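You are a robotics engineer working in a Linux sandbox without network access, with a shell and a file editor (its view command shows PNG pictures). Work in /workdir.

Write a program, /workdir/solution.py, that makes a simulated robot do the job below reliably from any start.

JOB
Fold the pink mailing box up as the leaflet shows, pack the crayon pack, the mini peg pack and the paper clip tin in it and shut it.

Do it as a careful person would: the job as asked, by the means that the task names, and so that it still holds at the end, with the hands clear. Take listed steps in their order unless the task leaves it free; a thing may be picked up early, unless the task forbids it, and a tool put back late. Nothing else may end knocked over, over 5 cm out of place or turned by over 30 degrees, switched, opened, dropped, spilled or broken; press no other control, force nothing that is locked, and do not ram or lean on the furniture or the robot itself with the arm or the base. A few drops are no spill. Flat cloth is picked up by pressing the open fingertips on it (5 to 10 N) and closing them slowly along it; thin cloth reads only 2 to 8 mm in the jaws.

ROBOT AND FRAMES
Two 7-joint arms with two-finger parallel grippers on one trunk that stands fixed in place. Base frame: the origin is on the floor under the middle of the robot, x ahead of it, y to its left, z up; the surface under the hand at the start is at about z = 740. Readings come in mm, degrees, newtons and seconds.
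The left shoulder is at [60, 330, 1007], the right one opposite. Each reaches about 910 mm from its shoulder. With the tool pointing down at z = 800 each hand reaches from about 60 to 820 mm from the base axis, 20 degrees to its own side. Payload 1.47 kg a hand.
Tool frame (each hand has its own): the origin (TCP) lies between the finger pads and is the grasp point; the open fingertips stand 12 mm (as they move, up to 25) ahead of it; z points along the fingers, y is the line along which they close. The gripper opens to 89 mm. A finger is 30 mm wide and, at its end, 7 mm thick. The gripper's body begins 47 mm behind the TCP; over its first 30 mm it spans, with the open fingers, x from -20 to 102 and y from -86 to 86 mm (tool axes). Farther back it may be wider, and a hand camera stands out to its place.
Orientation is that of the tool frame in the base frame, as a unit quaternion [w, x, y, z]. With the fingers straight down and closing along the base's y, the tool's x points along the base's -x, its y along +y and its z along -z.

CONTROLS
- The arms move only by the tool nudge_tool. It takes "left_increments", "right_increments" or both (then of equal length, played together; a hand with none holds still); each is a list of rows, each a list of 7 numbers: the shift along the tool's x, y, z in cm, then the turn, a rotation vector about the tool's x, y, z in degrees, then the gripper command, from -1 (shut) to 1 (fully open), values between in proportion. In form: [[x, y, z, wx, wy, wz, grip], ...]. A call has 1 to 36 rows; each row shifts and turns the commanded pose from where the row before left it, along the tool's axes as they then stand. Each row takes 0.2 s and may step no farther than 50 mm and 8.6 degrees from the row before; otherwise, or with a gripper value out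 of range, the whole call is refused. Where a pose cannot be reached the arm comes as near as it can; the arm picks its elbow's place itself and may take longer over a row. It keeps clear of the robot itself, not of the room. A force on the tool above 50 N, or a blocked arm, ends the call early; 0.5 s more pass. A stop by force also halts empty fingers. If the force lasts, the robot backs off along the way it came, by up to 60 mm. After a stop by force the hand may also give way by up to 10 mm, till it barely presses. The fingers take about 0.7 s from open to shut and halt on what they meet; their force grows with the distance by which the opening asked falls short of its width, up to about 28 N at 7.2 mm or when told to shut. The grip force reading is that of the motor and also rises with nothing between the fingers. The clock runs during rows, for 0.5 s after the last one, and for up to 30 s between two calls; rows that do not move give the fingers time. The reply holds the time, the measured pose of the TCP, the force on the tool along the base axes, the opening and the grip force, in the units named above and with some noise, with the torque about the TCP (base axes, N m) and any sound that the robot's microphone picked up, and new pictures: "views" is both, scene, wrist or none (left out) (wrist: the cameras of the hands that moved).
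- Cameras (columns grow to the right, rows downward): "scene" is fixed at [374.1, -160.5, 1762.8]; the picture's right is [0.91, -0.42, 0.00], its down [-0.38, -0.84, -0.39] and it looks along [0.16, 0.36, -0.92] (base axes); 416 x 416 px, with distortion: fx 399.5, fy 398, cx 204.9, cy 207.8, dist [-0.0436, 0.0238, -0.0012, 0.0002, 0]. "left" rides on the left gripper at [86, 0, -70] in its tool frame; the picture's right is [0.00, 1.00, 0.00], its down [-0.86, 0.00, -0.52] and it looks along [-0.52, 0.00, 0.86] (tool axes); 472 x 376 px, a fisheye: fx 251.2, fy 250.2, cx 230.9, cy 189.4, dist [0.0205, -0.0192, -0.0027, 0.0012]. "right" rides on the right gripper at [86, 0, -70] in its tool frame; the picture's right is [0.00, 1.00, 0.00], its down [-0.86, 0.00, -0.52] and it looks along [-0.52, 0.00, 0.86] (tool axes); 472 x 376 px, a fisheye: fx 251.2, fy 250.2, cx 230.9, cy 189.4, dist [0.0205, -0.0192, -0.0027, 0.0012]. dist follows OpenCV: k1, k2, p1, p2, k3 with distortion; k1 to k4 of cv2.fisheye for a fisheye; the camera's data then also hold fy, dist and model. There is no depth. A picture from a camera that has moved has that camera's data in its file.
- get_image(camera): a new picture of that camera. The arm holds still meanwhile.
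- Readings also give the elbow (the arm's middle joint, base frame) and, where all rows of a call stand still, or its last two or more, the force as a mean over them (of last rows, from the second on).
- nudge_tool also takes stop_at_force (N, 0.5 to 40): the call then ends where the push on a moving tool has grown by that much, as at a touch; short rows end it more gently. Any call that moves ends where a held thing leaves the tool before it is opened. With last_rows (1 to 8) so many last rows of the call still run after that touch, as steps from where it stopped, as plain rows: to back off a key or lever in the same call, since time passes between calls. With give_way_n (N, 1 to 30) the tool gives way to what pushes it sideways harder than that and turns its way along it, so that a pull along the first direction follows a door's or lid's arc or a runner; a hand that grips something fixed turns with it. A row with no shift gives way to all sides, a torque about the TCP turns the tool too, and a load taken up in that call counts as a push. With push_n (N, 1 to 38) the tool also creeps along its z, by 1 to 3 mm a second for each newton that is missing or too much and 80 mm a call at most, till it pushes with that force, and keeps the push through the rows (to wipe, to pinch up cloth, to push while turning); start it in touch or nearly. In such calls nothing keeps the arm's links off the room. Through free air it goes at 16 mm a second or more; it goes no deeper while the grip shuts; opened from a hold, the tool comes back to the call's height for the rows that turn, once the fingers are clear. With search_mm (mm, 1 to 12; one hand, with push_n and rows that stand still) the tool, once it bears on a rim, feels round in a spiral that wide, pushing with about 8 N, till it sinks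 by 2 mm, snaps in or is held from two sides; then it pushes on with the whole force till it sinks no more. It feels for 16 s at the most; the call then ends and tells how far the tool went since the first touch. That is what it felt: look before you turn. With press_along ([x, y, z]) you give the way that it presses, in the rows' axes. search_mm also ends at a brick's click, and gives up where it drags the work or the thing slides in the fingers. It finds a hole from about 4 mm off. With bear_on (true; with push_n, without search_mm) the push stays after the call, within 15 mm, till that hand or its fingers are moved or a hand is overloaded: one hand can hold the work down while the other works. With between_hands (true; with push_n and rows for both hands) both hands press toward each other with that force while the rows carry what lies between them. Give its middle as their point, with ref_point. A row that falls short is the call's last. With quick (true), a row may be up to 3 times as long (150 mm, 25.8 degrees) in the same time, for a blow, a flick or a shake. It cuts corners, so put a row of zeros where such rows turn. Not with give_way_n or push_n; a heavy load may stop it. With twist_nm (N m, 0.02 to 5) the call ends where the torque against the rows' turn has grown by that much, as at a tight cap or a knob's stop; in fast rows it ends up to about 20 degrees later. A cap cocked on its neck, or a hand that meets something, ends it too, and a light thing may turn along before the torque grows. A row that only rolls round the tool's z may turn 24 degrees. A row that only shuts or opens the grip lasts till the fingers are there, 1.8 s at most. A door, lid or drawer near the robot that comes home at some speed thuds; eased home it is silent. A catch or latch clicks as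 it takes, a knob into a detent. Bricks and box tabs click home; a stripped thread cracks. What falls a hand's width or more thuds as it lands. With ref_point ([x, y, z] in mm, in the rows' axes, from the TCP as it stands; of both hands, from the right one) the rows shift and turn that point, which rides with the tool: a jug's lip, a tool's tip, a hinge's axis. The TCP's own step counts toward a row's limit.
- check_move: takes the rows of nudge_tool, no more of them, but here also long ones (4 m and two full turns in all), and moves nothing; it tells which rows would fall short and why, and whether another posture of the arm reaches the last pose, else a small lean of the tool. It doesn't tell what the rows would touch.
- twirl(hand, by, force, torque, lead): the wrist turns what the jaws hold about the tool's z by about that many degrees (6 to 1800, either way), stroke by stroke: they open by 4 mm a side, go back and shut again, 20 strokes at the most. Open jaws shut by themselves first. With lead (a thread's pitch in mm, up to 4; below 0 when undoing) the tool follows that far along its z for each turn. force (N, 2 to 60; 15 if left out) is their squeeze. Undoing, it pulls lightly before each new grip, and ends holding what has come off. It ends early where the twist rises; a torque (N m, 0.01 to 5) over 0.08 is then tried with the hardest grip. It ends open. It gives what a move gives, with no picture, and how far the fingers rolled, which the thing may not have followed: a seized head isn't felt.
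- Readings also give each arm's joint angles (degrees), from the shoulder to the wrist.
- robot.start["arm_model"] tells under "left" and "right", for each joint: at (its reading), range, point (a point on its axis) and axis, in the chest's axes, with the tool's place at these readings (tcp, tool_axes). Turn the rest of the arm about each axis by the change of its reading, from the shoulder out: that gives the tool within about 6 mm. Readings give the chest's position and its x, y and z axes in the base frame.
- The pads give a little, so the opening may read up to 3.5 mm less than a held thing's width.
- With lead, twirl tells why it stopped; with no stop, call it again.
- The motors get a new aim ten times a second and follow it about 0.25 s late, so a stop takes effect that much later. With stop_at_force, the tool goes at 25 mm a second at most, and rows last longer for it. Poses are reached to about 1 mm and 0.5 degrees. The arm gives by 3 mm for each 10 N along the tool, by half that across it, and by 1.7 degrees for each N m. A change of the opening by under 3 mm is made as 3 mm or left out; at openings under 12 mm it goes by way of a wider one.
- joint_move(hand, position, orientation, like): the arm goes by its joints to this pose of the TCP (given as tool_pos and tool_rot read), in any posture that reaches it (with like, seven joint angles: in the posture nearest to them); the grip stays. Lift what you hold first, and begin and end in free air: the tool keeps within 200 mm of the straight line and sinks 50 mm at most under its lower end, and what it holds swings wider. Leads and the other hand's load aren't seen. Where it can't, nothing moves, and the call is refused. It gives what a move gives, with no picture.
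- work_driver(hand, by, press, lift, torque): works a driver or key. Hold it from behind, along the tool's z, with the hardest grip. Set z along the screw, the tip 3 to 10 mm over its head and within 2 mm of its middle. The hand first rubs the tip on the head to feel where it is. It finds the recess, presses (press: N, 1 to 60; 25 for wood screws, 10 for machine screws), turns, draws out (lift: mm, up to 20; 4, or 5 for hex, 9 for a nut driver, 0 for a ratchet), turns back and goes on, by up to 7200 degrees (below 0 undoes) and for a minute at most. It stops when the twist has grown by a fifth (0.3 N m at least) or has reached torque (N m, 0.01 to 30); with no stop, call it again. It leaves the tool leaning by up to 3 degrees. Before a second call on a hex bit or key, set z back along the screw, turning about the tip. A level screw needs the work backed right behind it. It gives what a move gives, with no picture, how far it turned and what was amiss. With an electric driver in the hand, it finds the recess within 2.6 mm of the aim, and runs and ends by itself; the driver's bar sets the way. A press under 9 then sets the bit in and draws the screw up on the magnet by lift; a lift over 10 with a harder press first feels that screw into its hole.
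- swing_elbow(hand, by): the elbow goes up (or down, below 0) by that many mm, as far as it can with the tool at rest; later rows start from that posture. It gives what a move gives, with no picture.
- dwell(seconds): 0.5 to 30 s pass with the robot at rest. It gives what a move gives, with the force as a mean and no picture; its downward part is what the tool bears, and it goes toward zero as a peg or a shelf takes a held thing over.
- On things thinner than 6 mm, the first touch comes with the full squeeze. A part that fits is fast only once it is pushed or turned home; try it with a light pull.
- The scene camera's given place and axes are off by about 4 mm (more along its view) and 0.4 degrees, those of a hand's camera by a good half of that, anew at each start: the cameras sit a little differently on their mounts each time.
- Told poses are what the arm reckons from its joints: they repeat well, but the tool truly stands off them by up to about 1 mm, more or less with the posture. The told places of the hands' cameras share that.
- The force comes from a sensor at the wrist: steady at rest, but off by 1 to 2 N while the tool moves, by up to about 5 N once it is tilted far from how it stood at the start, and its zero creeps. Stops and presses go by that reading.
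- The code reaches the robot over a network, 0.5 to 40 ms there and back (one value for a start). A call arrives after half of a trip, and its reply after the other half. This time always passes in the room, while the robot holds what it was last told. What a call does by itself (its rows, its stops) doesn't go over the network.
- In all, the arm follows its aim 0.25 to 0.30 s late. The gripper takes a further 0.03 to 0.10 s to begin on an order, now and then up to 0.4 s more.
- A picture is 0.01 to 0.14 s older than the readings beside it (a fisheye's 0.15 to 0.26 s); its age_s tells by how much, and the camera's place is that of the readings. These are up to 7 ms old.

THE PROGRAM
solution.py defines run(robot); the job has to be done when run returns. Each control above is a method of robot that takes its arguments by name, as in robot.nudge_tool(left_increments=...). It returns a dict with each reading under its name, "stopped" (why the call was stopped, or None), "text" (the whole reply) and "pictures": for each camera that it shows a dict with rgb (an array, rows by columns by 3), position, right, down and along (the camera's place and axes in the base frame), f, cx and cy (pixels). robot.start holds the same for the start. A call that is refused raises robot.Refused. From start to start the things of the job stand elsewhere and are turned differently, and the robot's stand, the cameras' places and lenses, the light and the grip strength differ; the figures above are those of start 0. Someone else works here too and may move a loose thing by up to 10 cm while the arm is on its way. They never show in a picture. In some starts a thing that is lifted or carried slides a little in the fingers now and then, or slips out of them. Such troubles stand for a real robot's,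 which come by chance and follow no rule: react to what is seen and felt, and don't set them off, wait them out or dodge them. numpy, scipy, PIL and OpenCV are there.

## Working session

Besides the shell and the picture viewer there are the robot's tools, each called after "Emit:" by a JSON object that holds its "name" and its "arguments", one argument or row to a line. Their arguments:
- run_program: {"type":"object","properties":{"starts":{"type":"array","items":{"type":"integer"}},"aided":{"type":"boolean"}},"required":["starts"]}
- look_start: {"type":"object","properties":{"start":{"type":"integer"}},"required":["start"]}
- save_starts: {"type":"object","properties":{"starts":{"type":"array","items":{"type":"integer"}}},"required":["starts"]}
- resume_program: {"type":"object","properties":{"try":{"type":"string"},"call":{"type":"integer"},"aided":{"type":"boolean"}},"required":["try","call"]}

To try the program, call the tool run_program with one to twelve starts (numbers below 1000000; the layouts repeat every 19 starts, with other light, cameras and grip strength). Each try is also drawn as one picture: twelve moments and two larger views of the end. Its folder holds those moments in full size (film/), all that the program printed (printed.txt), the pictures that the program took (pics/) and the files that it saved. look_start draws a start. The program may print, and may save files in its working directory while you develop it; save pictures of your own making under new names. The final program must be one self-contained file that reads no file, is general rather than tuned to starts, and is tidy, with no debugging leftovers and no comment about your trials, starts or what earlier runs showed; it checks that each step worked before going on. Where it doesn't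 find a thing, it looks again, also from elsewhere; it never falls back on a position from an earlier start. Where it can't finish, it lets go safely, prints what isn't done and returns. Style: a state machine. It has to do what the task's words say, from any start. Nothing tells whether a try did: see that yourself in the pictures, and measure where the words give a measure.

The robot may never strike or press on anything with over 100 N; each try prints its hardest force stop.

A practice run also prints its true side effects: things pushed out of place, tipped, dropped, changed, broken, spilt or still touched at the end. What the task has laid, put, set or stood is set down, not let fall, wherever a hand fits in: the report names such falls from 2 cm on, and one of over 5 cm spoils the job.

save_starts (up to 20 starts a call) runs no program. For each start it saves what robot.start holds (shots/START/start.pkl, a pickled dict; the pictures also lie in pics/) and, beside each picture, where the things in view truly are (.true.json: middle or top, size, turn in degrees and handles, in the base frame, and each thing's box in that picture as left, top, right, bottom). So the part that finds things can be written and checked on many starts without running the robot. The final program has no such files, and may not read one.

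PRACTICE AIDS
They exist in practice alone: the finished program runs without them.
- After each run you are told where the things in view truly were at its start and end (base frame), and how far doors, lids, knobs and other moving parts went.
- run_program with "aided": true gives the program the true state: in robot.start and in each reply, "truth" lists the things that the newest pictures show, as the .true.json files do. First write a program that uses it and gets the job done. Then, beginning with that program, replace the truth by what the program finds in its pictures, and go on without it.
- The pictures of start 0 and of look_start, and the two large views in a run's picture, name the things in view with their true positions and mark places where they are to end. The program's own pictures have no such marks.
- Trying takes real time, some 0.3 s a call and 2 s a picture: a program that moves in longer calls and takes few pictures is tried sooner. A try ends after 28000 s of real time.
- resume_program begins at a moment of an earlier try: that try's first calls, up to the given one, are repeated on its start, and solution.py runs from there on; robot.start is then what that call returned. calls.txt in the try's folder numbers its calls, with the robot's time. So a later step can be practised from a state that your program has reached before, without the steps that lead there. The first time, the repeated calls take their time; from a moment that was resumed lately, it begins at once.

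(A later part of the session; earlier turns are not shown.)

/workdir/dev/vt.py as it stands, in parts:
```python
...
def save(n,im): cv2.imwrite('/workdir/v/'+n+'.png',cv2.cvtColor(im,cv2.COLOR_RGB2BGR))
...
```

Emit:
{"name": "resume_program", "arguments": {
  "try": "039_start1",
  "call": 170,
  "aided": true
}}

```text
start 1: the program ran to its end; ended at 366 s after 12 calls; force stops 0; side effects: parcel is still touched; parcel front is still touched; parcel inner is still touched; picture: runs/040_start1/film.png
truly, at the start (base frame, mm): pink mailing box middle [503.0, 45.0, 741.0], turned 84.0 degrees; crayon pack middle [651.0, -227.0, 748.0], turned 111.0 degrees; pink mailing box inside top [501.0, 45.0, 743.0], turned 84.0 degrees; mini peg pack middle [633.0, 335.0, 748.0], turned -12.0 degrees; paper clip tin middle [834.0, -315.0, 748.0], turned -79.0 degrees; pink mailing box right front ear middle [607.0, 147.0, 741.0], turned to -0.0 degrees (shut 90.0, open 0.0); pink mailing box right side middle [515.0, 157.0, 741.0], turned to -0.0 degrees (shut 90.0, open 0.0); box leaflet middle [817.0, 74.0, 873.0], turned -82.0 degrees; pink mailing box front wall middle [596.0, 35.0, 741.0], turned to -0.0 degrees (shut 90.0, open 0.0); pink mailing box wall top middle [625.0, 32.0, 741.0], turned to -0.0 degrees (shut 90.0, open 0.0); pink mailing box right back ear middle [423.0, 167.0, 741.0], turned to 0.0 degrees (shut 90.0, open 0.0); pink mailing box inner wall middle [655.0, 28.0, 741.0], turned to -0.0 degrees (shut 90.0, open 0.0); pink mailing box back wall middle [410.0, 55.0, 741.0], turned to -0.0 degrees (shut 90.0, open 0.0); pink mailing box right lid wing middle [331.0, 166.0, 741.0], turned to 0.0 degrees (shut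 90.0, open 0.0); pink mailing box left front ear middle [583.0, -77.0, 741.0], turned to -0.0 degrees (shut 90.0, open 0.0); pink mailing box left back ear middle [399.0, -58.0, 741.0], turned to 0.0 degrees (shut 90.0, open 0.0)
truly, at the end (base frame, mm): pink mailing box middle [475.0, -48.0, 741.0], turned -1.0 degrees; crayon pack middle [651.0, -227.0, 748.0], turned 111.0 degrees; pink mailing box inside top [475.0, -46.0, 743.0], turned -1.0 degrees; mini peg pack middle [633.0, 335.0, 748.0], turned -12.0 degrees; paper clip tin middle [834.0, -315.0, 748.0], turned -79.0 degrees; pink mailing box wall top middle [473.0, -113.0, 798.0], turned to 27.2 degrees (shut 90.0, open 0.0); pink mailing box inner wall middle [474.0, -85.0, 806.0], turned to 52.0 degrees (shut 90.0, open 0.0); pink mailing box right front ear middle [535.0, -111.0, 772.0], turned to 91.7 degrees (shut 90.0, open 0.0); pink mailing box front wall middle [473.0, -114.0, 768.0], turned to 89.8 degrees (shut 90.0, open 0.0); pink mailing box back wall middle [477.0, 46.0, 741.0], turned to 0.3 degrees (shut 90.0, open 0.0); pink mailing box right back ear middle [537.0, 16.0, 772.0], turned to 86.6 degrees (shut 90.0, open 0.0); pink mailing box left back ear middle [413.0, 19.0, 773.0], turned to 87.0 degrees (shut 90.0, open 0.0); pink mailing box right side middle [565.0, -49.0, 768.0], turned to 81.9 degrees (shut 90.0, open 0.0); pink mailing box left front ear middle [411.0, -108.0, 773.0], turned to 92.8 degrees (shut 90.0, open 0.0); pink mailing box left side middle [383.0, -46.0, 768.0], turned to 79.0 degrees (shut 90.0, open 0.0); pink mailing box lid middle [479.0, 134.0, 742.0], turned to -0.3 degrees (shut 90.0, open 0.0)
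truly, parts that move: pink mailing box right front ear turns from 90 (shut) to 0 (open) degrees: -0 at the start, -13.6 to 148.6 on the way, 91.7 at the end; pink mailing box right side turns from 90 (shut) to 0 (open) degrees: -0 at the start, -0 to 141.2 on the way, 81.9 at the end; pink mailing box front wall turns from 90 (shut) to 0 (open) degrees: -0 at the start, -0.1 to 92.4 on the way, 89.8 at the end; pink mailing box wall top turns from 90 (shut) to 0 (open) degrees: -0 at the start, -0 to 27.2 on the way, 27.2 at the end; pink mailing box right back ear turns from 90 (shut) to 0 (open) degrees: 0 at the start, -13.6 to 148.4 on the way, 86.6 at the end; pink mailing box inner wall turns from 90 (shut) to 0 (open) degrees: -0 at the start, -0 to 52 on the way, 52 at the end; pink mailing box back wall turns from 90 (shut) to 0 (open) degrees: -0 at the start, -0 to 0.3 on the way, 0.3 at the end; pink mailing box right lid wing turns from 90 (shut) to 0 (open) degrees: 0 at the start, 0 to 0.1 on the way, 0 at the end
182 END roll_front t=365 S+=82 S-=79 FE+=92 FE-=93 BE+=87 BE-=87 FW=90 WT=27 IW=52
```

```bash
cd /workdir; cat runs/040_start1/log.txt
```

```text
170 == roll_front t=344 S+=83 S-=80 FE+=87 FE-=86 BE+=87 BE-=87 FW=46 WT=3 IW=20
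172 in [83.6 28.7 89.9] F [1.6 0.9 2.6] w 66.4 S+=83 S-=79 FE+=93 FE-=92  FW=91 WT=11 IW=36
173 (43, 68, 90, 15) [72.2 28.3 87.1] F [ 0.5 -1.1  5.3] w 49.7 S+=83 S-=79 FE+=93 FE-=92  FW=91 WT=13 IW=40
174 (43, 60, 86, 15) [69. 29. 81.] F [ 0.6 -0.3  7.1] w 44.8 S+=83 S-=79 FE+=93 FE-=92  FW=91 WT=14 IW=43
175 (45, 53, 84, 12) [66.7 29.  77.4] F [-0.2 -0.   7.3] w 40.5 S+=83 S-=79 FE+=94 FE-=92  FW=91 WT=15 IW=45
176 (47, 47, 83, 9) [67.  28.9 72.5] F [0.7 0.4 6.5] w 37.5 S+=82 S-=79 FE+=93 FE-=92  FW=91 WT=12 IW=38
177 (47, 43, 79, 6) [63.6 29.1 69.9] F [ 0.3 -0.6  7.3] w 34.0 S+=82 S-=79 FE+=104 FE-=100  FW=92 WT=15 IW=42
178 (47, 40, 75, 3) [60.9 29.1 68.4] F [0.7 0.1 7.3] w 30.5 S+=82 S-=79 FE+=94 FE-=93  FW=91 WT=17 IW=47
179 (47, 37, 72, 0) [58.8 29.2 67.4] F [ 1.3 -2.4  9.7] w 30.0 S+=82 S-=79 FE+=101 FE-=98  FW=92 WT=19 IW=49
180      r [57.8 28.8 67.4] off 9 F [ 1.8 -3.6 15.6] w 30.0 
180 (49, 33, 70, 0) [57.8 28.8 67.4] F [ 1.8 -3.6 15.6] w 30.0 S+=82 S-=79 FE+=106 FE-=102  FW=92 WT=20 IW=48
181      r [57.  29.  66.4] off 13 F [ 1.  -5.5 20.9] w 30.0 
181 (52, 29, 69, 0) [57.  29.  66.4] F [ 1.  -5.5 20.9] w 30.0 S+=82 S-=79 FE+=107 FE-=101  FW=92 WT=25 IW=48
182      r [58.7 29.7 60.5] off 11 F [-0.5 -3.2 16.5] w 32.7 
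182 (55, 25, 68.5, 0) [58.7 29.7 60.5] F [-0.5 -3.2 16.5] w 32.7 S+=82 S-=79 FE+=92 FE-=93  FW=90 WT=27 IW=52
182 END roll_front t=365 S+=82 S-=79 FE+=92 FE-=93 BE+=87 BE-=87 FW=90 WT=27 IW=52
```

```bash
cd /workdir; ls runs/040_start1/film; python3 -c "
from PIL import Image
im=Image.open('runs/040_start1/film.png'); print(im.size)
w,h=im.size
im.crop((0,h-520,w,h)).save('v/a.png')"
```

```text
00_149s.png
01_157s.png
02_175s.png
03_185s.png
04_210s.png
05_224s.png
06_251s.png
07_265s.png
08_301s.png
09_317s.png
10_356s.png
11_366s.png
(1280, 1000)
```

View /workdir/v/a.png

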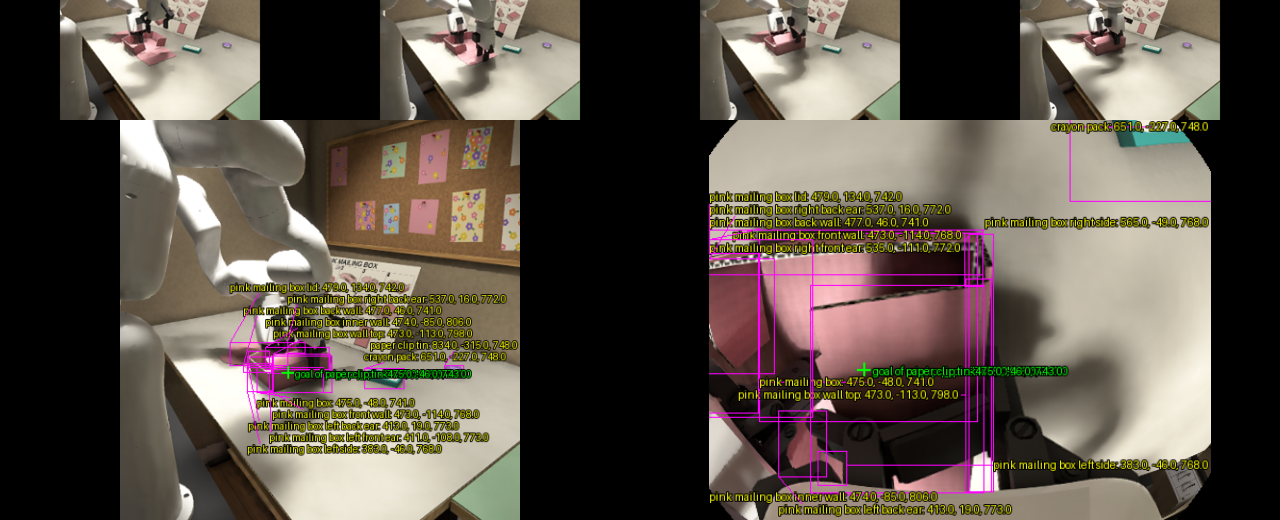

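```bash
cd /workdir && wc -l src/*.py && cat mk.py && cat src/a_head.py && cat src/b_model.py
```

```text
  111 src/a_head.py
  183 src/b_model.py
  268 src/c_vision.py
  115 src/d_arms.py
  172 src/e_plan.py
  574 src/f_job.py
  128 src/z_debug.py
 1551 total
#!/usr/bin/env python3
"""mk.py [final] [KEY=value ...] [resume=run/sNNN] [extra=file]"""
import sys,pickle,py_compile,re
src=''.join(open('/workdir/src/%s.py'%f).read().rstrip('\n')+'\n\n\n' for f in ('a_head','b_model','c_vision','d_arms','e_plan','f_job')).rstrip('\n')+'\n'
if 'final' not in sys.argv:
    o=dict(CHEAT=0,DUMP=1,GAPS=1,VERBOSE=0,STOP_AT=None,HALT_ON_TROUBLE=0,RESUME=None); extra=''
    for a in sys.argv[1:]:
        k,v=a.split('=',1)
        if k=='resume': o['RESUME']=pickle.load(open('/workdir/runs/%s.pkl'%v,'rb'))
        elif k=='extra': extra+=open('/workdir/dev/'+v).read()
        else: o[k]=int(v) if v.isdigit() else v
    o['STATES']=sorted(set(re.findall(r"return '(\w+)'",src))|{'survey'})
    src+=''.join('%s = %s\n'%(k,re.sub(r'np\.float64\(([^)]*)\)',r'\1',repr(v))) for k,v in o.items())+extra+open('/workdir/src/z_debug.py').read()
open('/workdir/solution.py','w').write(src); py_compile.compile('/workdir/solution.py',doraise=True); print('built',len(src.split('\n')))
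"""Fold the pink mailing box as its leaflet shows, pack three things in it and shut it.

Lengths are in mm, angles in degrees, forces in newtons. In the box's own frame the origin lies on
the table under the middle of the bottom, x points to the front wall, y across the box and z up.
The box is first dragged to a work place where its front points to the robot's right, so that the
right hand works at the front and the left hand at the lid. One hand always holds the card down
while the other one folds; creases are bent past their aim, because the card springs back.
"""
from itertools import product

import cv2
import numpy as np
from scipy.optimize import least_squares
from scipy.spatial.transform import Rotation

TABLE = 740.0
EX, EY, EZ = np.eye(3)
OTHER = {'left': 'right', 'right': 'left'}
SIDE = {'left': 1, 'right': -1}
SHOULDER = {hand: np.array([60.0, 330 * sign, 1007]) for hand, sign in SIDE.items()}
WRIST = 247.0
PLATFORM_EDGE, ROOM_WIDTH = 180.0, 520.0
FRONT_HAND, BACK_HAND = 'right', 'left'
WORK_ANGLE = -90.0


class Trouble(Exception):
    """A step did not work; it may be tried again."""


# ------------------------------------------------------------------------------------- geometry

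def vec(*values):
    return np.array(values, float)


def sin(angle):
    return np.sin(np.radians(angle))


def cos(angle):
    return np.cos(np.radians(angle))


def wrap(angle, period=360):
    return (angle + period / 2) % period - period / 2


def length(vector):
    return np.linalg.norm(vector, axis=-1)


def heading(angle):
    return vec(cos(angle), sin(angle), 0)


def azimuth(vector):
    return float(np.degrees(np.arctan2(vector[1], vector[0])))


def turn(rotation_vector):
    return Rotation.from_rotvec(np.radians(rotation_vector)).as_matrix()


def turn_between(first, second):
    """The rotation vector from one orientation to another, in the axes of the first."""
    return np.degrees(Rotation.from_matrix(first.T @ second).as_rotvec())


def downward(roll, toward=0.0, lean=0.0):
    """A tool that points down with its camera at azimuth `roll`, its wrist leaning `toward`."""
    return turn(lean * heading(toward + 90)) @ turn(roll * EZ) @ np.diag([1.0, -1.0, -1.0])


def lean_and_roll(rot):
    """Splits a downward tool's orientation into a lean (rotation vector) and a roll."""
    axis = np.cross(EZ, -rot[:, 2])
    lean = axis / (length(axis) + 1e-12) * np.degrees(np.arctan2(length(axis), -rot[2, 2]))
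    return lean, azimuth(turn(-lean) @ rot[:, 0])


def steps(first, last, size):
    """Even steps of at most `size` from `first` (left out) to `last`."""
    return np.linspace(first, last, int(np.ceil(abs(last - first) / size - 1e-9)) + 1)[1:]


def grid(xs, ys, z):
    x, y = np.meshgrid(xs, ys, indexing='ij')
    return np.stack([x, y, np.full(x.shape, float(z))], -1)


class Frame:
    """A place and a heading on the table."""

    def __init__(self, x, y, angle):
        self.origin, self.angle, self.axes = vec(x, y, TABLE), float(angle), turn(angle * EZ)

    def world(self, points):
        return np.asarray(points, float) @ self.axes.T + self.origin

    def local(self, points):
        return (np.asarray(points, float) - self.origin) @ self.axes

    def moved(self, x, y, angle=0.0):
        return Frame(self.origin[0] + x, self.origin[1] + y, self.angle + angle)

    def pose(self, point, rot, spot=(0, 0, 0)):
        """The tool pose that puts `spot` (tool axes) at `point`, both `point` and `rot` local."""
        return self.world(vec(*point) - rot @ vec(*spot)), self.axes @ rot


# --------------------------------------------------------------------------------------- models

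CARD = 3.0
HALF_DEPTH, HALF_WIDTH = 66.5, 86.5
WALL, LID, FLAP, WING = 53.5, 122.0, 45.0, 44.6
EAR_HINGE, WING_HINGE = 63.5, 81.4
RIM = WALL + CARD
SIDE_BEND, PINCH_HEIGHT = 142.0, 20.0


class Panel:
    """One panel of the blank: its outline as it lies flat, and the crease that joins its parent."""

    def __init__(self, parent, hinge, out, outline):
        self.parent, self.hinge, self.out = parent, vec(*hinge, CARD / 2), vec(*out, 0)
        self.outline = np.array([(x, y, CARD / 2) for x, y in outline])
        self.reach = float(np.max((self.outline - self.hinge) @ self.out))
        self.low, self.high = self.outline.min(0) - CARD / 2 * EZ, self.outline.max(0) + CARD / 2 * EZ
        points, normals = [], []
        for start, end in zip(self.outline, np.roll(self.outline, -1, 0)):
            count = int(round(length(end - start) / 7))
            normal = np.cross(end - start, EZ) / length(end - start)
            normal *= np.sign(normal @ (start - self.outline.mean(0)))
            points += [start + (end - start) * (i + 0.5) / count for i in range(count)]
            normals += [normal] * count
        self.points, self.normals = np.array(points), np.array(normals)
        face = grid(*[np.linspace(a, b, int((b - a) / 5) + 2) for a, b in zip(self.low[:2], self.high[:2])], CARD / 2)
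        face = face.reshape(-1, 3)
        self.face = face[(((face[:, None] - self.points) * self.normals).sum(2) < 0.5).all(1)]
        self.cut = ~self.on_crease(self.points) if parent else np.zeros(len(points), bool)

    def on_crease(self, points):
        return np.abs((points - self.hinge) @ self.out) < 0.6

    def ray(self, angle):
        """The direction from the crease to the free edge, at this fold angle."""
        return self.out * cos(angle) + EZ * sin(angle)


def side(sign):
    return 'side%+d' % sign


def ear(end, sign):
    return '%s ear%+d' % ('front' if end > 0 else 'back', sign)


def wing(sign):
    return 'wing%+d' % sign


def make_panels():
    def strip(parent, start, end, width, end_width):
        outline = [(start, width), (end, end_width), (end, -end_width), (start, -width)]
        return Panel(parent, (start, 0), (np.sign(end - start), 0), outline)

    panels = {'bottom': strip(None, -HALF_DEPTH, HALF_DEPTH, HALF_WIDTH, HALF_WIDTH),
              'front wall': strip('bottom', HALF_DEPTH, 120, 86.5, 86.5),
              'wall top': strip('front wall', 120, 126.5, 84, 84),
              'inner wall': strip('wall top', 126.5, 178, 83, 80),
              'back wall': strip('bottom', -HALF_DEPTH, -120, 86.5, 86.5),
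              'lid': strip('back wall', -120, -242, WING_HINGE, WING_HINGE),
              'flap': strip('lid', -242, -242 - FLAP, 80, 70)}
    side_shape = [(-EAR_HINGE, HALF_WIDTH), (-EAR_HINGE, 138), (EAR_HINGE, 138), (EAR_HINGE, HALF_WIDTH)]
    ear_shape = [(EAR_HINGE, 89.5), (EAR_HINGE, 136.5), (105, 136.5), (122, 127), (122, 89.5)]
    wing_shape = [(-124, WING_HINGE), (-127, 92), (-133, 101), (-145, 112), (-160, 120), (-175, 126),
                  (-220, 126), (-235, WING_HINGE)]
    for s in (1, -1):
        panels[side(s)] = Panel('bottom', (0, s * HALF_WIDTH), (0, s), [(x, s * y) for x, y in side_shape])
        panels[wing(s)] = Panel('lid', (0, s * WING_HINGE), (0, s), [(x, s * y) for x, y in wing_shape])
        for e in (1, -1):
            panels[ear(e, s)] = Panel(side(s), (e * EAR_HINGE, 0), (e, 0), [(e * x, s * y) for x, y in ear_shape])
    for panel in panels.values():
        if panel.parent:
            panels[panel.parent].cut &= ~panel.on_crease(panels[panel.parent].points)
    return panels


PANELS = make_panels()
BLANK_MIDDLE = vec(-55, 0, 0)
BLANK_PARTS = [(vec(-54.5, 0), vec(232.5, 87)), (vec(-56.5, 0), vec(178.5, 138))]


def family(name):
    """A panel and all that hang on it."""
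    return [name] + [n for child, panel in PANELS.items() if panel.parent == name for n in family(child)]


def place_panels(frame, angles):
    """For each panel, the rotation and shift that take its flat outline to where it is now."""
    places = {'bottom': (frame.axes, frame.origin)}
    for name, panel in PANELS.items():
        if panel.parent:
            rot, shift = places[panel.parent]
            if angles.get(name):
                folded = rot @ turn(angles[name] * np.cross(panel.out, EZ))
                rot, shift = folded, shift + (rot - folded) @ panel.hinge
            places[name] = rot, shift
    return places


def tip(width):
    """How far the fingertips stand ahead of the TCP at this opening."""
    return float(np.interp(width, [0, 11, 22, 45, 67, 89], [24.4, 25, 25.1, 23.4, 19.5, 12.2]))


def hand_blocks(width):
    """The hand's outline as blocks in tool axes: (lower corner, upper corner) each."""
    half, end, knuckle = width / 2, tip(width), np.interp(width, [0, 44, 89], [53, 71, 86])
    link = (knuckle + half + 12) / 2
    return np.array([[(-15, half, end - 55), (15, half + 11.5, end)],
                     [(-15, -half - 11.5, end - 55), (15, -half, end)],
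                     [(-13, half, -45), (13, link, -28)],
                     [(-13, -link, -45), (13, -half, -28)],
                     [(-13, -knuckle, -62), (13, knuckle, -45)],
                     [(-22, -51, -100), (31, 51, -45)],
                     [(-36, -46, -155), (36, 46, -100)],
                     [(-56, -17, -118), (-30, 17, -82)],
                     [(-42, -42, -292), (42, 42, -155)],
                     [(36, -6, -125), (80, 6, -88)],
                     [(76, -17, -98), (110, 17, -66)]], float)


def hand_corners(position, rot, width):
    """Points all over the hand, in the base frame."""
    points = [np.stack(np.meshgrid(*[np.linspace(a, b, int((b - a) / 30) + 2) for a, b in block.T]), -1)
              .reshape(-1, 3) for block in hand_blocks(width)]
    return np.vstack(points) @ rot.T + position


def hand_gap(first, second):
    """The least distance between two hands, each given as (position, orientation, opening)."""
    gaps = []
    for one, (position, rot, width) in ((first, second), (second, first)):
        points, blocks = ((hand_corners(*one) - position) @ rot)[:, None], hand_blocks(width)
        outside = np.maximum(blocks[:, 0] - points, points - blocks[:, 1])
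        gaps.append((length(np.maximum(outside, 0)) + np.minimum(outside.max(2), 0)).min())
    return min(gaps)


def reach_left(hand, position, rot):
    """How much farther from its shoulder the arm could take this pose."""
    wrist = position - WRIST * rot[:, 2] - SHOULDER[hand]
    aside = length(wrist - (wrist @ rot[:, 2]) * rot[:, 2])
    return 649 - np.hypot(aside - 76, wrist @ rot[:, 2])


def blocked(eye, points, blocks):
    """Which sight lines from `eye` to `points` pass one of the blocks (rot, shift, low, high)."""
    hit = np.zeros(len(points), bool)
    for rot, shift, low, high in blocks:
        start, way = (eye - shift) @ rot, (points - eye) @ rot + 1e-9
        near, far = (low - start) / way, (high - start) / way
        enter, leave = np.minimum(near, far).max(1), np.maximum(near, far).min(1)
        hit |= (enter < leave) & (leave > 0) & (enter < 1)
    return hit


THING_HEIGHT = 16.0


class Thing:
    """A thing to pack: the sizes of its top and its label, its colour, and its place across the box."""

    def __init__(self, name, size, label, colour, berth):
        self.name, self.size, self.label, self.colour, self.berth = name, size, label, colour, berth
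        self.round = size[0] == size[1]
        self.radius = size[0] / 2 if self.round else np.hypot(*size) / 2
        self.frame, self.floor = None, 0.0
        top = grid(*[np.linspace(-extent / 2, extent / 2, int(extent / 5) + 2) for extent in size], THING_HEIGHT)
        self.top = top[length(top[..., :2]) < self.radius + 1]


# The leaflet is a board that leans back; its pink drawings lie at (across, up the slope) on it.
LEAFLET_WIDTH, LEAFLET_SLOPE, LEAFLET_DEPTH = 420.0, 54.0, 195.0
LEAFLET_DRAWINGS = [(-100, 52), (105, 48), (-153, 142), (-52, 142), (48, 142), (153, 145),
                    (-157, 228), (-55, 235), (50, 235), (155, 235)]
LEAFLET_BOARD = np.array([(x, y, x * np.tan(np.radians(LEAFLET_SLOPE)) + 5)
                          for x in np.arange(0, LEAFLET_DEPTH, 5) for y in np.arange(-210, 211, 5)])
LEAFLET_FOOTPRINT = np.array([(0, y, 0) for y in range(-210, 211, 30)]
                             + [(x, y, 0) for x in range(30, 200, 40) for y in (-210, 210)], float)
```

```bash
cd /workdir && cat src/d_arms.py && cat src/z_debug.py
```

```text
# ----------------------------------------------------------------------------------------- arms

HOME_JOINTS = [3, -16, 1, 112, 0, 84, 94]
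STILL = (None, None, None)


def wrist_roll(hand, position, rot):
    """About what the arm's last joint reads in this pose; it must not pass 175 either way."""
    return wrap(SIDE[hand] * (lean_and_roll(rot)[1] - azimuth(position - SHOULDER[hand])))


def glide(hand, start, end, via=None, step=45):
    """Poses from `start` to `end`, rolling the way round that the wrist's range allows."""
    corners = np.array([start[0], (start[0] + end[0]) / 2 if via is None else via, end[0]])
    marks = np.r_[0, np.cumsum(length(np.diff(corners, axis=0)) + 1e-6)]
    (first_lean, first_roll), (last_lean, _) = lean_and_roll(start[1]), lean_and_roll(end[1])
    roll = (azimuth(end[0] - SHOULDER[hand]) - azimuth(start[0] - SHOULDER[hand])
            + SIDE[hand] * (wrist_roll(hand, *end[:2]) - wrist_roll(hand, *start[:2])))
    count = int(max(marks[-1] / step, np.hypot(roll, length(last_lean - first_lean)) / 7.8)) + 1
    return [(vec(*[np.interp(t * marks[-1], marks, column) for column in corners.T]),
             turn(first_lean + (last_lean - first_lean) * t) @ downward(first_roll + roll * t))
            for t in np.linspace(0, 1, count + 1)]


class Arms:
    """Takes the hands through waypoints: (position, orientation, opening), None for 'as it is'."""

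    def __init__(self, robot):
        self.robot, self.reply = robot, robot.start
        self.cameras = {hand: Camera() for hand in OTHER}
        self.aim = {hand: (*self.pose(hand), self.width(hand)) for hand in OTHER}

    def pose(self, hand):
        w, x, y, z = self.reply[hand + '_tool_rot']
        return vec(*self.reply[hand + '_tool_pos']), Rotation.from_quat([x, y, z, w]).as_matrix()

    def width(self, hand):
        return self.reply[hand + '_width']

    def force(self, hand):
        return vec(*self.reply[hand + '_contact_force'])

    def take_pose_as_aim(self, hand):
        self.aim[hand] = (*self.pose(hand), self.aim[hand][2])

    def divide(self, hand, way, step, angle):
        """The way in single rows."""
        last, track = self.aim[hand], []
        for waypoint in way:
            position, rot, width = (old if new is None else new for old, new in zip(last, (*waypoint, None)))
            rotation = turn_between(last[1], rot)
            count = max(1, int(np.ceil(max(length(position - last[0]) / step, length(rotation) / angle) - 1e-6)))
            track += [(last[0] + (position - last[0]) * t, last[1] @ turn(rotation * t), width)
                      for t in np.arange(1, count + 1) / count]
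            last = position, rot, width
        return track

    def move(self, hand, way, step=48, angle=8.4, carrying=False, **options):
        """Follows the way; tells whether the touch asked for with stop_at_force ended it."""
        while way:
            track, last, rows = self.divide(hand, way, step, angle), self.aim[hand], []
            for position, rot, width in track[:36]:
                row = [*((position - last[0]) @ last[1] / 10), *turn_between(last[1], rot), min(width / 44.5 - 1, 1)]
                rows.append([float(value) for value in row])
                last = position, rot, width
            self.reply = self.robot.nudge_tool(**{hand + '_increments': rows}, **options)
            self.aim[hand], way, why = last, track[36:], self.reply['stopped']
            astray = length(self.pose(hand)[0] - last[0]) > 2 and length(self.force(hand)) < 2.5
            if why or astray or 'push_n' in options:
                self.take_pose_as_aim(hand)
            if why and 'as was asked' in why:
                return True
            if why and ('left the tool' not in why or carrying):
                raise Trouble(why)
            if why:
                way = track[int(why.split('row ')[1].split()[0]) - 1:]
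        return False

    def arrive(self, hand, way, **options):
        """Follows a way through free air and comes to rest at its end."""
        goal = self.divide(hand, way, 48, 8.4)[-1][0]
        self.move(hand, list(way) + [STILL] * 2, **options)
        self.take_pose_as_aim(hand)
        if length(self.pose(hand)[0] - goal) > 25:
            raise Trouble('the %s hand does not get there' % hand)

    def shift(self, hand, by, width=None, **options):
        return self.move(hand, [(self.aim[hand][0] + by, None, width)], **options)

    def grip(self, hand, width):
        """Sets the opening and gives what it reads then."""
        self.move(hand, [(None, None, width)] * 4)
        return self.width(hand)

    def push(self, hand, way, force, direction, **options):
        along = [float(value) for value in direction @ self.aim[hand][1]]
        self.move(hand, way, push_n=force, press_along=along, **options)

    def unwind(self, hand, position, rot):
        """Goes by the joints to a pose high over the table, into the arm's roomiest posture."""
        x, y, z, w = Rotation.from_matrix(rot).as_quat().tolist()
        self.reply = self.robot.joint_move(hand=hand, position=position.tolist(), orientation=[w, x, y, z],
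                                           like=HOME_JOINTS)
        self.take_pose_as_aim(hand)
        if self.reply['stopped']:
            raise Trouble(self.reply['stopped'])

    def wait(self, seconds):
        self.reply = self.robot.dwell(seconds=seconds)

    def look(self, hand):
        data = self.robot.get_image(camera=hand)['pictures'][hand]
        return Picture(data, self.cameras[hand], [(*self.pose(each), self.width(each)) for each in OTHER])




# ======== development harness (not part of the final program)
import pickle, time, traceback
np.set_printoptions(precision=1, suppress=True, linewidth=200)
TN = {'right side': side(1), 'left side': side(-1), 'right front ear': ear(1, 1), 'left front ear': ear(1, -1), 'right back ear': ear(-1, 1),
      'left back ear': ear(-1, -1), 'right lid wing': wing(1), 'left lid wing': wing(-1), 'lid flap': 'flap', 'lid': 'lid', 'back wall': 'back wall',
      'front wall': 'front wall', 'wall top': 'wall top', 'inner wall': 'inner wall'}
def ab(n): return ''.join(w[0] for w in n.split()).upper() + (n[-2] if n[-1] == '1' else '')
class Dev:
    truth = {}; fresh = set(); calls = 0; dumps = 0; job = None; log = None; clock = 0; state = ''
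def say(*a, loud=False):
    line = ' '.join(str(x) for x in (Dev.calls, *a))
    open('log.txt', 'a').write(line + '\n')
    if loud: print(line)
class Spy:
    def __init__(s, r):
        s.r = r; s.start = r.start; s.Refused = r.Refused; s.note(r.start)
    def note(s, rep):
        Dev.clock = rep.get('clock', Dev.clock)
        if rep.get('truth'):
            Dev.fresh = set()
            for t in rep['truth']:
                n = t['name'].replace('pink mailing box ', ''); Dev.truth[n] = t; Dev.fresh.add(n)
        for l in rep['text'].split('\n'):
            if 'heard' in l: say('   ', l[:80])
        if rep.get('stopped') and 'as was asked' not in rep['stopped']: say('    STOP', rep['stopped'][:110], loud='left the tool' not in rep['stopped'])
        return rep
    def __getattr__(s, n):
        def f(**kw):
            Dev.calls += 1
            return s.note(getattr(s.r, n)(**kw))
        return f
def true_box():
    T = Dev.truth; t = T['pink mailing box']; c = vec(*t['centre'][:2]); th = t['yaw'] - 90
    ref = {'right side': (0, 86.5), 'left side': (0, -86.5), 'back wall': (-66.5, 0), 'front wall': (66.5, 0)}
    if abs(T.get('back wall', {}).get('now', 9)) < 1.5:
        ref['lid'] = (-120, 0)
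        if abs(T.get('lid', {}).get('now', 9)) < 1.5: ref['lid flap'] = (-242, 0)
    P = [(ref[n], T[n]['pivot'][:2]) for n in ref if n in Dev.fresh] + [((0, 0), c)]
    if len(P) >= 3:
        A = np.array([p[0] for p in P], float); Q = np.array([p[1] for p in P], float); a = A - A.mean(0); q = Q - Q.mean(0)
        th = np.degrees(np.arctan2((a[:, 0] * q[:, 1] - a[:, 1] * q[:, 0]).sum(), (a * q).sum()))
        c = Q.mean(0) - turn(th * EZ)[:2, :2] @ A.mean(0)
    return Frame(*c, th), {TN[n]: T[n]['now'] for n in TN if n in T}
def tangles(): return ' '.join('%s=%.0f' % (ab(n), a) for n, a in true_box()[1].items() if abs(a) > 1.5)
def pack_pic(p):
    return dict(data={k: (np.asarray(v) if k == 'rgb' else v) for k, v in p.data.items()}, hands=p.hands, mount=p.camera.mount.copy(), white=p.camera.white, cam=id(p.camera))
_pi = Picture.__init__
def _pinit(s, data, camera, hands):
    _pi(s, data, camera, hands); s.hands = hands
Picture.__init__ = _pinit
_measure = Worker.measure
def measure(s, pictures, changed=(), *a, **kw):
    before = (*s.box.origin[:2], s.box.angle), dict(s.angles); pics = [pack_pic(p) for p in pictures]; err = None
    try: _measure(s, pictures, changed, *a, **kw)
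    except Trouble as e: err = e
    Dev.dumps += 1
    if 'pink mailing box' in Dev.truth:
        tb, ta = true_box()
        if DUMP: pickle.dump(dict(pics=pics, before=before, changed=changed, state=Dev.state, box=(*tb.origin[:2], tb.angle), angles=ta), open('m%02d.pkl' % Dev.dumps, 'wb'))
        e = np.r_[tb.local(s.box.origin)[:2], wrap(s.box.angle - tb.angle)]
        bad = ['%s %.0f/%.0f' % (ab(n), s.angles.get(n, 0), v) for n, v in ta.items() if abs(s.angles.get(n, 0) - v) > 4 or n in changed]
        say(' m%02d' % Dev.dumps, 'err', e, 'moved', Frame(*before[0]).local(tb.origin)[:2], '%.1f' % wrap(tb.angle - before[0][2]), *bad, err or '')
        if CHEAT:
            s.box = tb; s.angles = {n: v for n, v in ta.items() if abs(v) > 3 or n in s.angles}; return
    else:
        if DUMP: pickle.dump(dict(pics=pics, before=before, changed=changed, state=Dev.state, box=(*s.box.origin[:2], s.box.angle), angles=dict(s.angles)), open('m%02d.pkl' % Dev.dumps, 'wb'))
        say(' m%02d' % Dev.dumps, s.box.origin[:2], '%.1f' % s.box.angle, *['%s=%.0f' % (ab(n), v) for n, v in s.angles.items()], err or '')
    if err: raise err
Worker.measure = measure
_cl = Worker.close_look
def close_look(s, hand, thing, *a, **kw):
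    r = _cl(s, hand, thing, *a, **kw)
    if thing.name in Dev.fresh:
        t = Dev.truth[thing.name]
        say('  look', thing.name[:6], 'miss %.0f' % r, 'err', thing.frame.origin[:2] - t['centre'][:2], 0 if thing.round else round(wrap(thing.frame.angle - t['yaw'], 180)), 'in box', s.box.local(vec(*t['centre'])), 'tilt', t['tilt'])
    return r
Worker.close_look = close_look
_move = Arms.move
def move(s, hand, way, step=48, angle=8.4, **kw):
    tr = s.divide(hand, way, step, angle); o = OTHER[hand]; B = (*s.pose(o), s.width(o))
    near = [x for x in tr[::3] + tr[-1:] if length(x[0] - B[0]) < 200]
    if near and GAPS:
        g = min(hand_gap(x, B) for x in near)
        if g < 8: say('    GAP', hand, round(g))
    r = _move(s, hand, way, step, angle, **kw)
    off = length(s.pose(hand)[0] - tr[-1][0])
    if VERBOSE or (off > 6 and not r and 'push_n' not in kw) or (length(s.force(hand)) > 20 and 'push_n' not in kw):
        b = Dev.job.box or Frame(0, 0, 0)
        say('    ', hand[0], b.local(s.pose(hand)[0]), 'off %.0f' % off, 'F', s.force(hand) @ b.axes, 'w', s.width(hand), tangles() if VERBOSE and 'pink mailing box' in Dev.truth else '')
        if off > 6 and not r and 'push_n' not in kw and length(s.force(hand)) < 8: say('       ', [int(x) for x in s.reply[hand + '_joint angles']], 'reach %.0f' % reach_left(hand, *tr[-1][:2]), s.reply['text'].split('clock')[0][:260].replace('\n', ' '))
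    return r
Arms.move = move
def save_state(job):
    d = dict(box=job.box and (*job.box.origin[:2], job.box.angle), leaflet=job.leaflet and (*job.leaflet.origin[:2], job.leaflet.angle), edge=job.edge and (*job.edge.origin[:2], job.edge.angle),
             angles=job.angles, holds=job.holds, things=[(t.frame and (*t.frame.origin[:2], t.frame.angle), t.floor) for t in job.things],
             cams={h: (c.mount.tolist(), None if c.white is None else c.white.tolist()) for h, c in job.arms.cameras.items()},
             widths={h: job.arms.aim[h][2] for h in OTHER}, state=Dev.state, calls=Dev.calls, truth=Dev.truth)
    pickle.dump(d, open('s%03d.pkl' % Dev.calls, 'wb'))
def load_state(job, d):
    job.box, job.leaflet, job.edge = (Frame(*d[k]) if d[k] else None for k in ('box', 'leaflet', 'edge')); job.angles = d['angles']; job.holds = d['holds']
    for t, (f, fl) in zip(job.things, d['things']): t.frame, t.floor = f and Frame(*f), fl
    for h, (m, w) in d['cams'].items():
        job.arms.cameras[h].mount = np.array(m); job.arms.cameras[h].white = w and np.array(w, np.float32); job.arms.aim[h] = (*job.arms.aim[h][:2], d['widths'][h])
    Dev.calls = d['calls']; Dev.truth = {**d['truth'], **Dev.truth}
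class Halt(Exception): pass
def wrap_state(name):
    f = getattr(Job, name)
    def g(s):
        if RESUME and Dev.job is None:
            Dev.job = s; load_state(s, RESUME); return RESUME['state']
        Dev.job = s; Dev.state = name
        if name == STOP_AT: raise Halt
        if DUMP: save_state(s)
        say('==', name, 't=%d' % Dev.clock, tangles() if 'pink mailing box' in Dev.truth else '')
        try: return f(s)
        except Trouble as e:
            say('TROUBLE', name, e, loud=True)
            if HALT_ON_TROUBLE: raise Halt
            raise
    setattr(Job, name, g)
for _n in STATES: wrap_state(_n)
_run = run
def run(robot):
    try: _run(Spy(robot))
    except Halt: pass
    say('END', Dev.state, 't=%d' % Dev.clock, tangles() if 'pink mailing box' in Dev.truth else '', loud=True)
```

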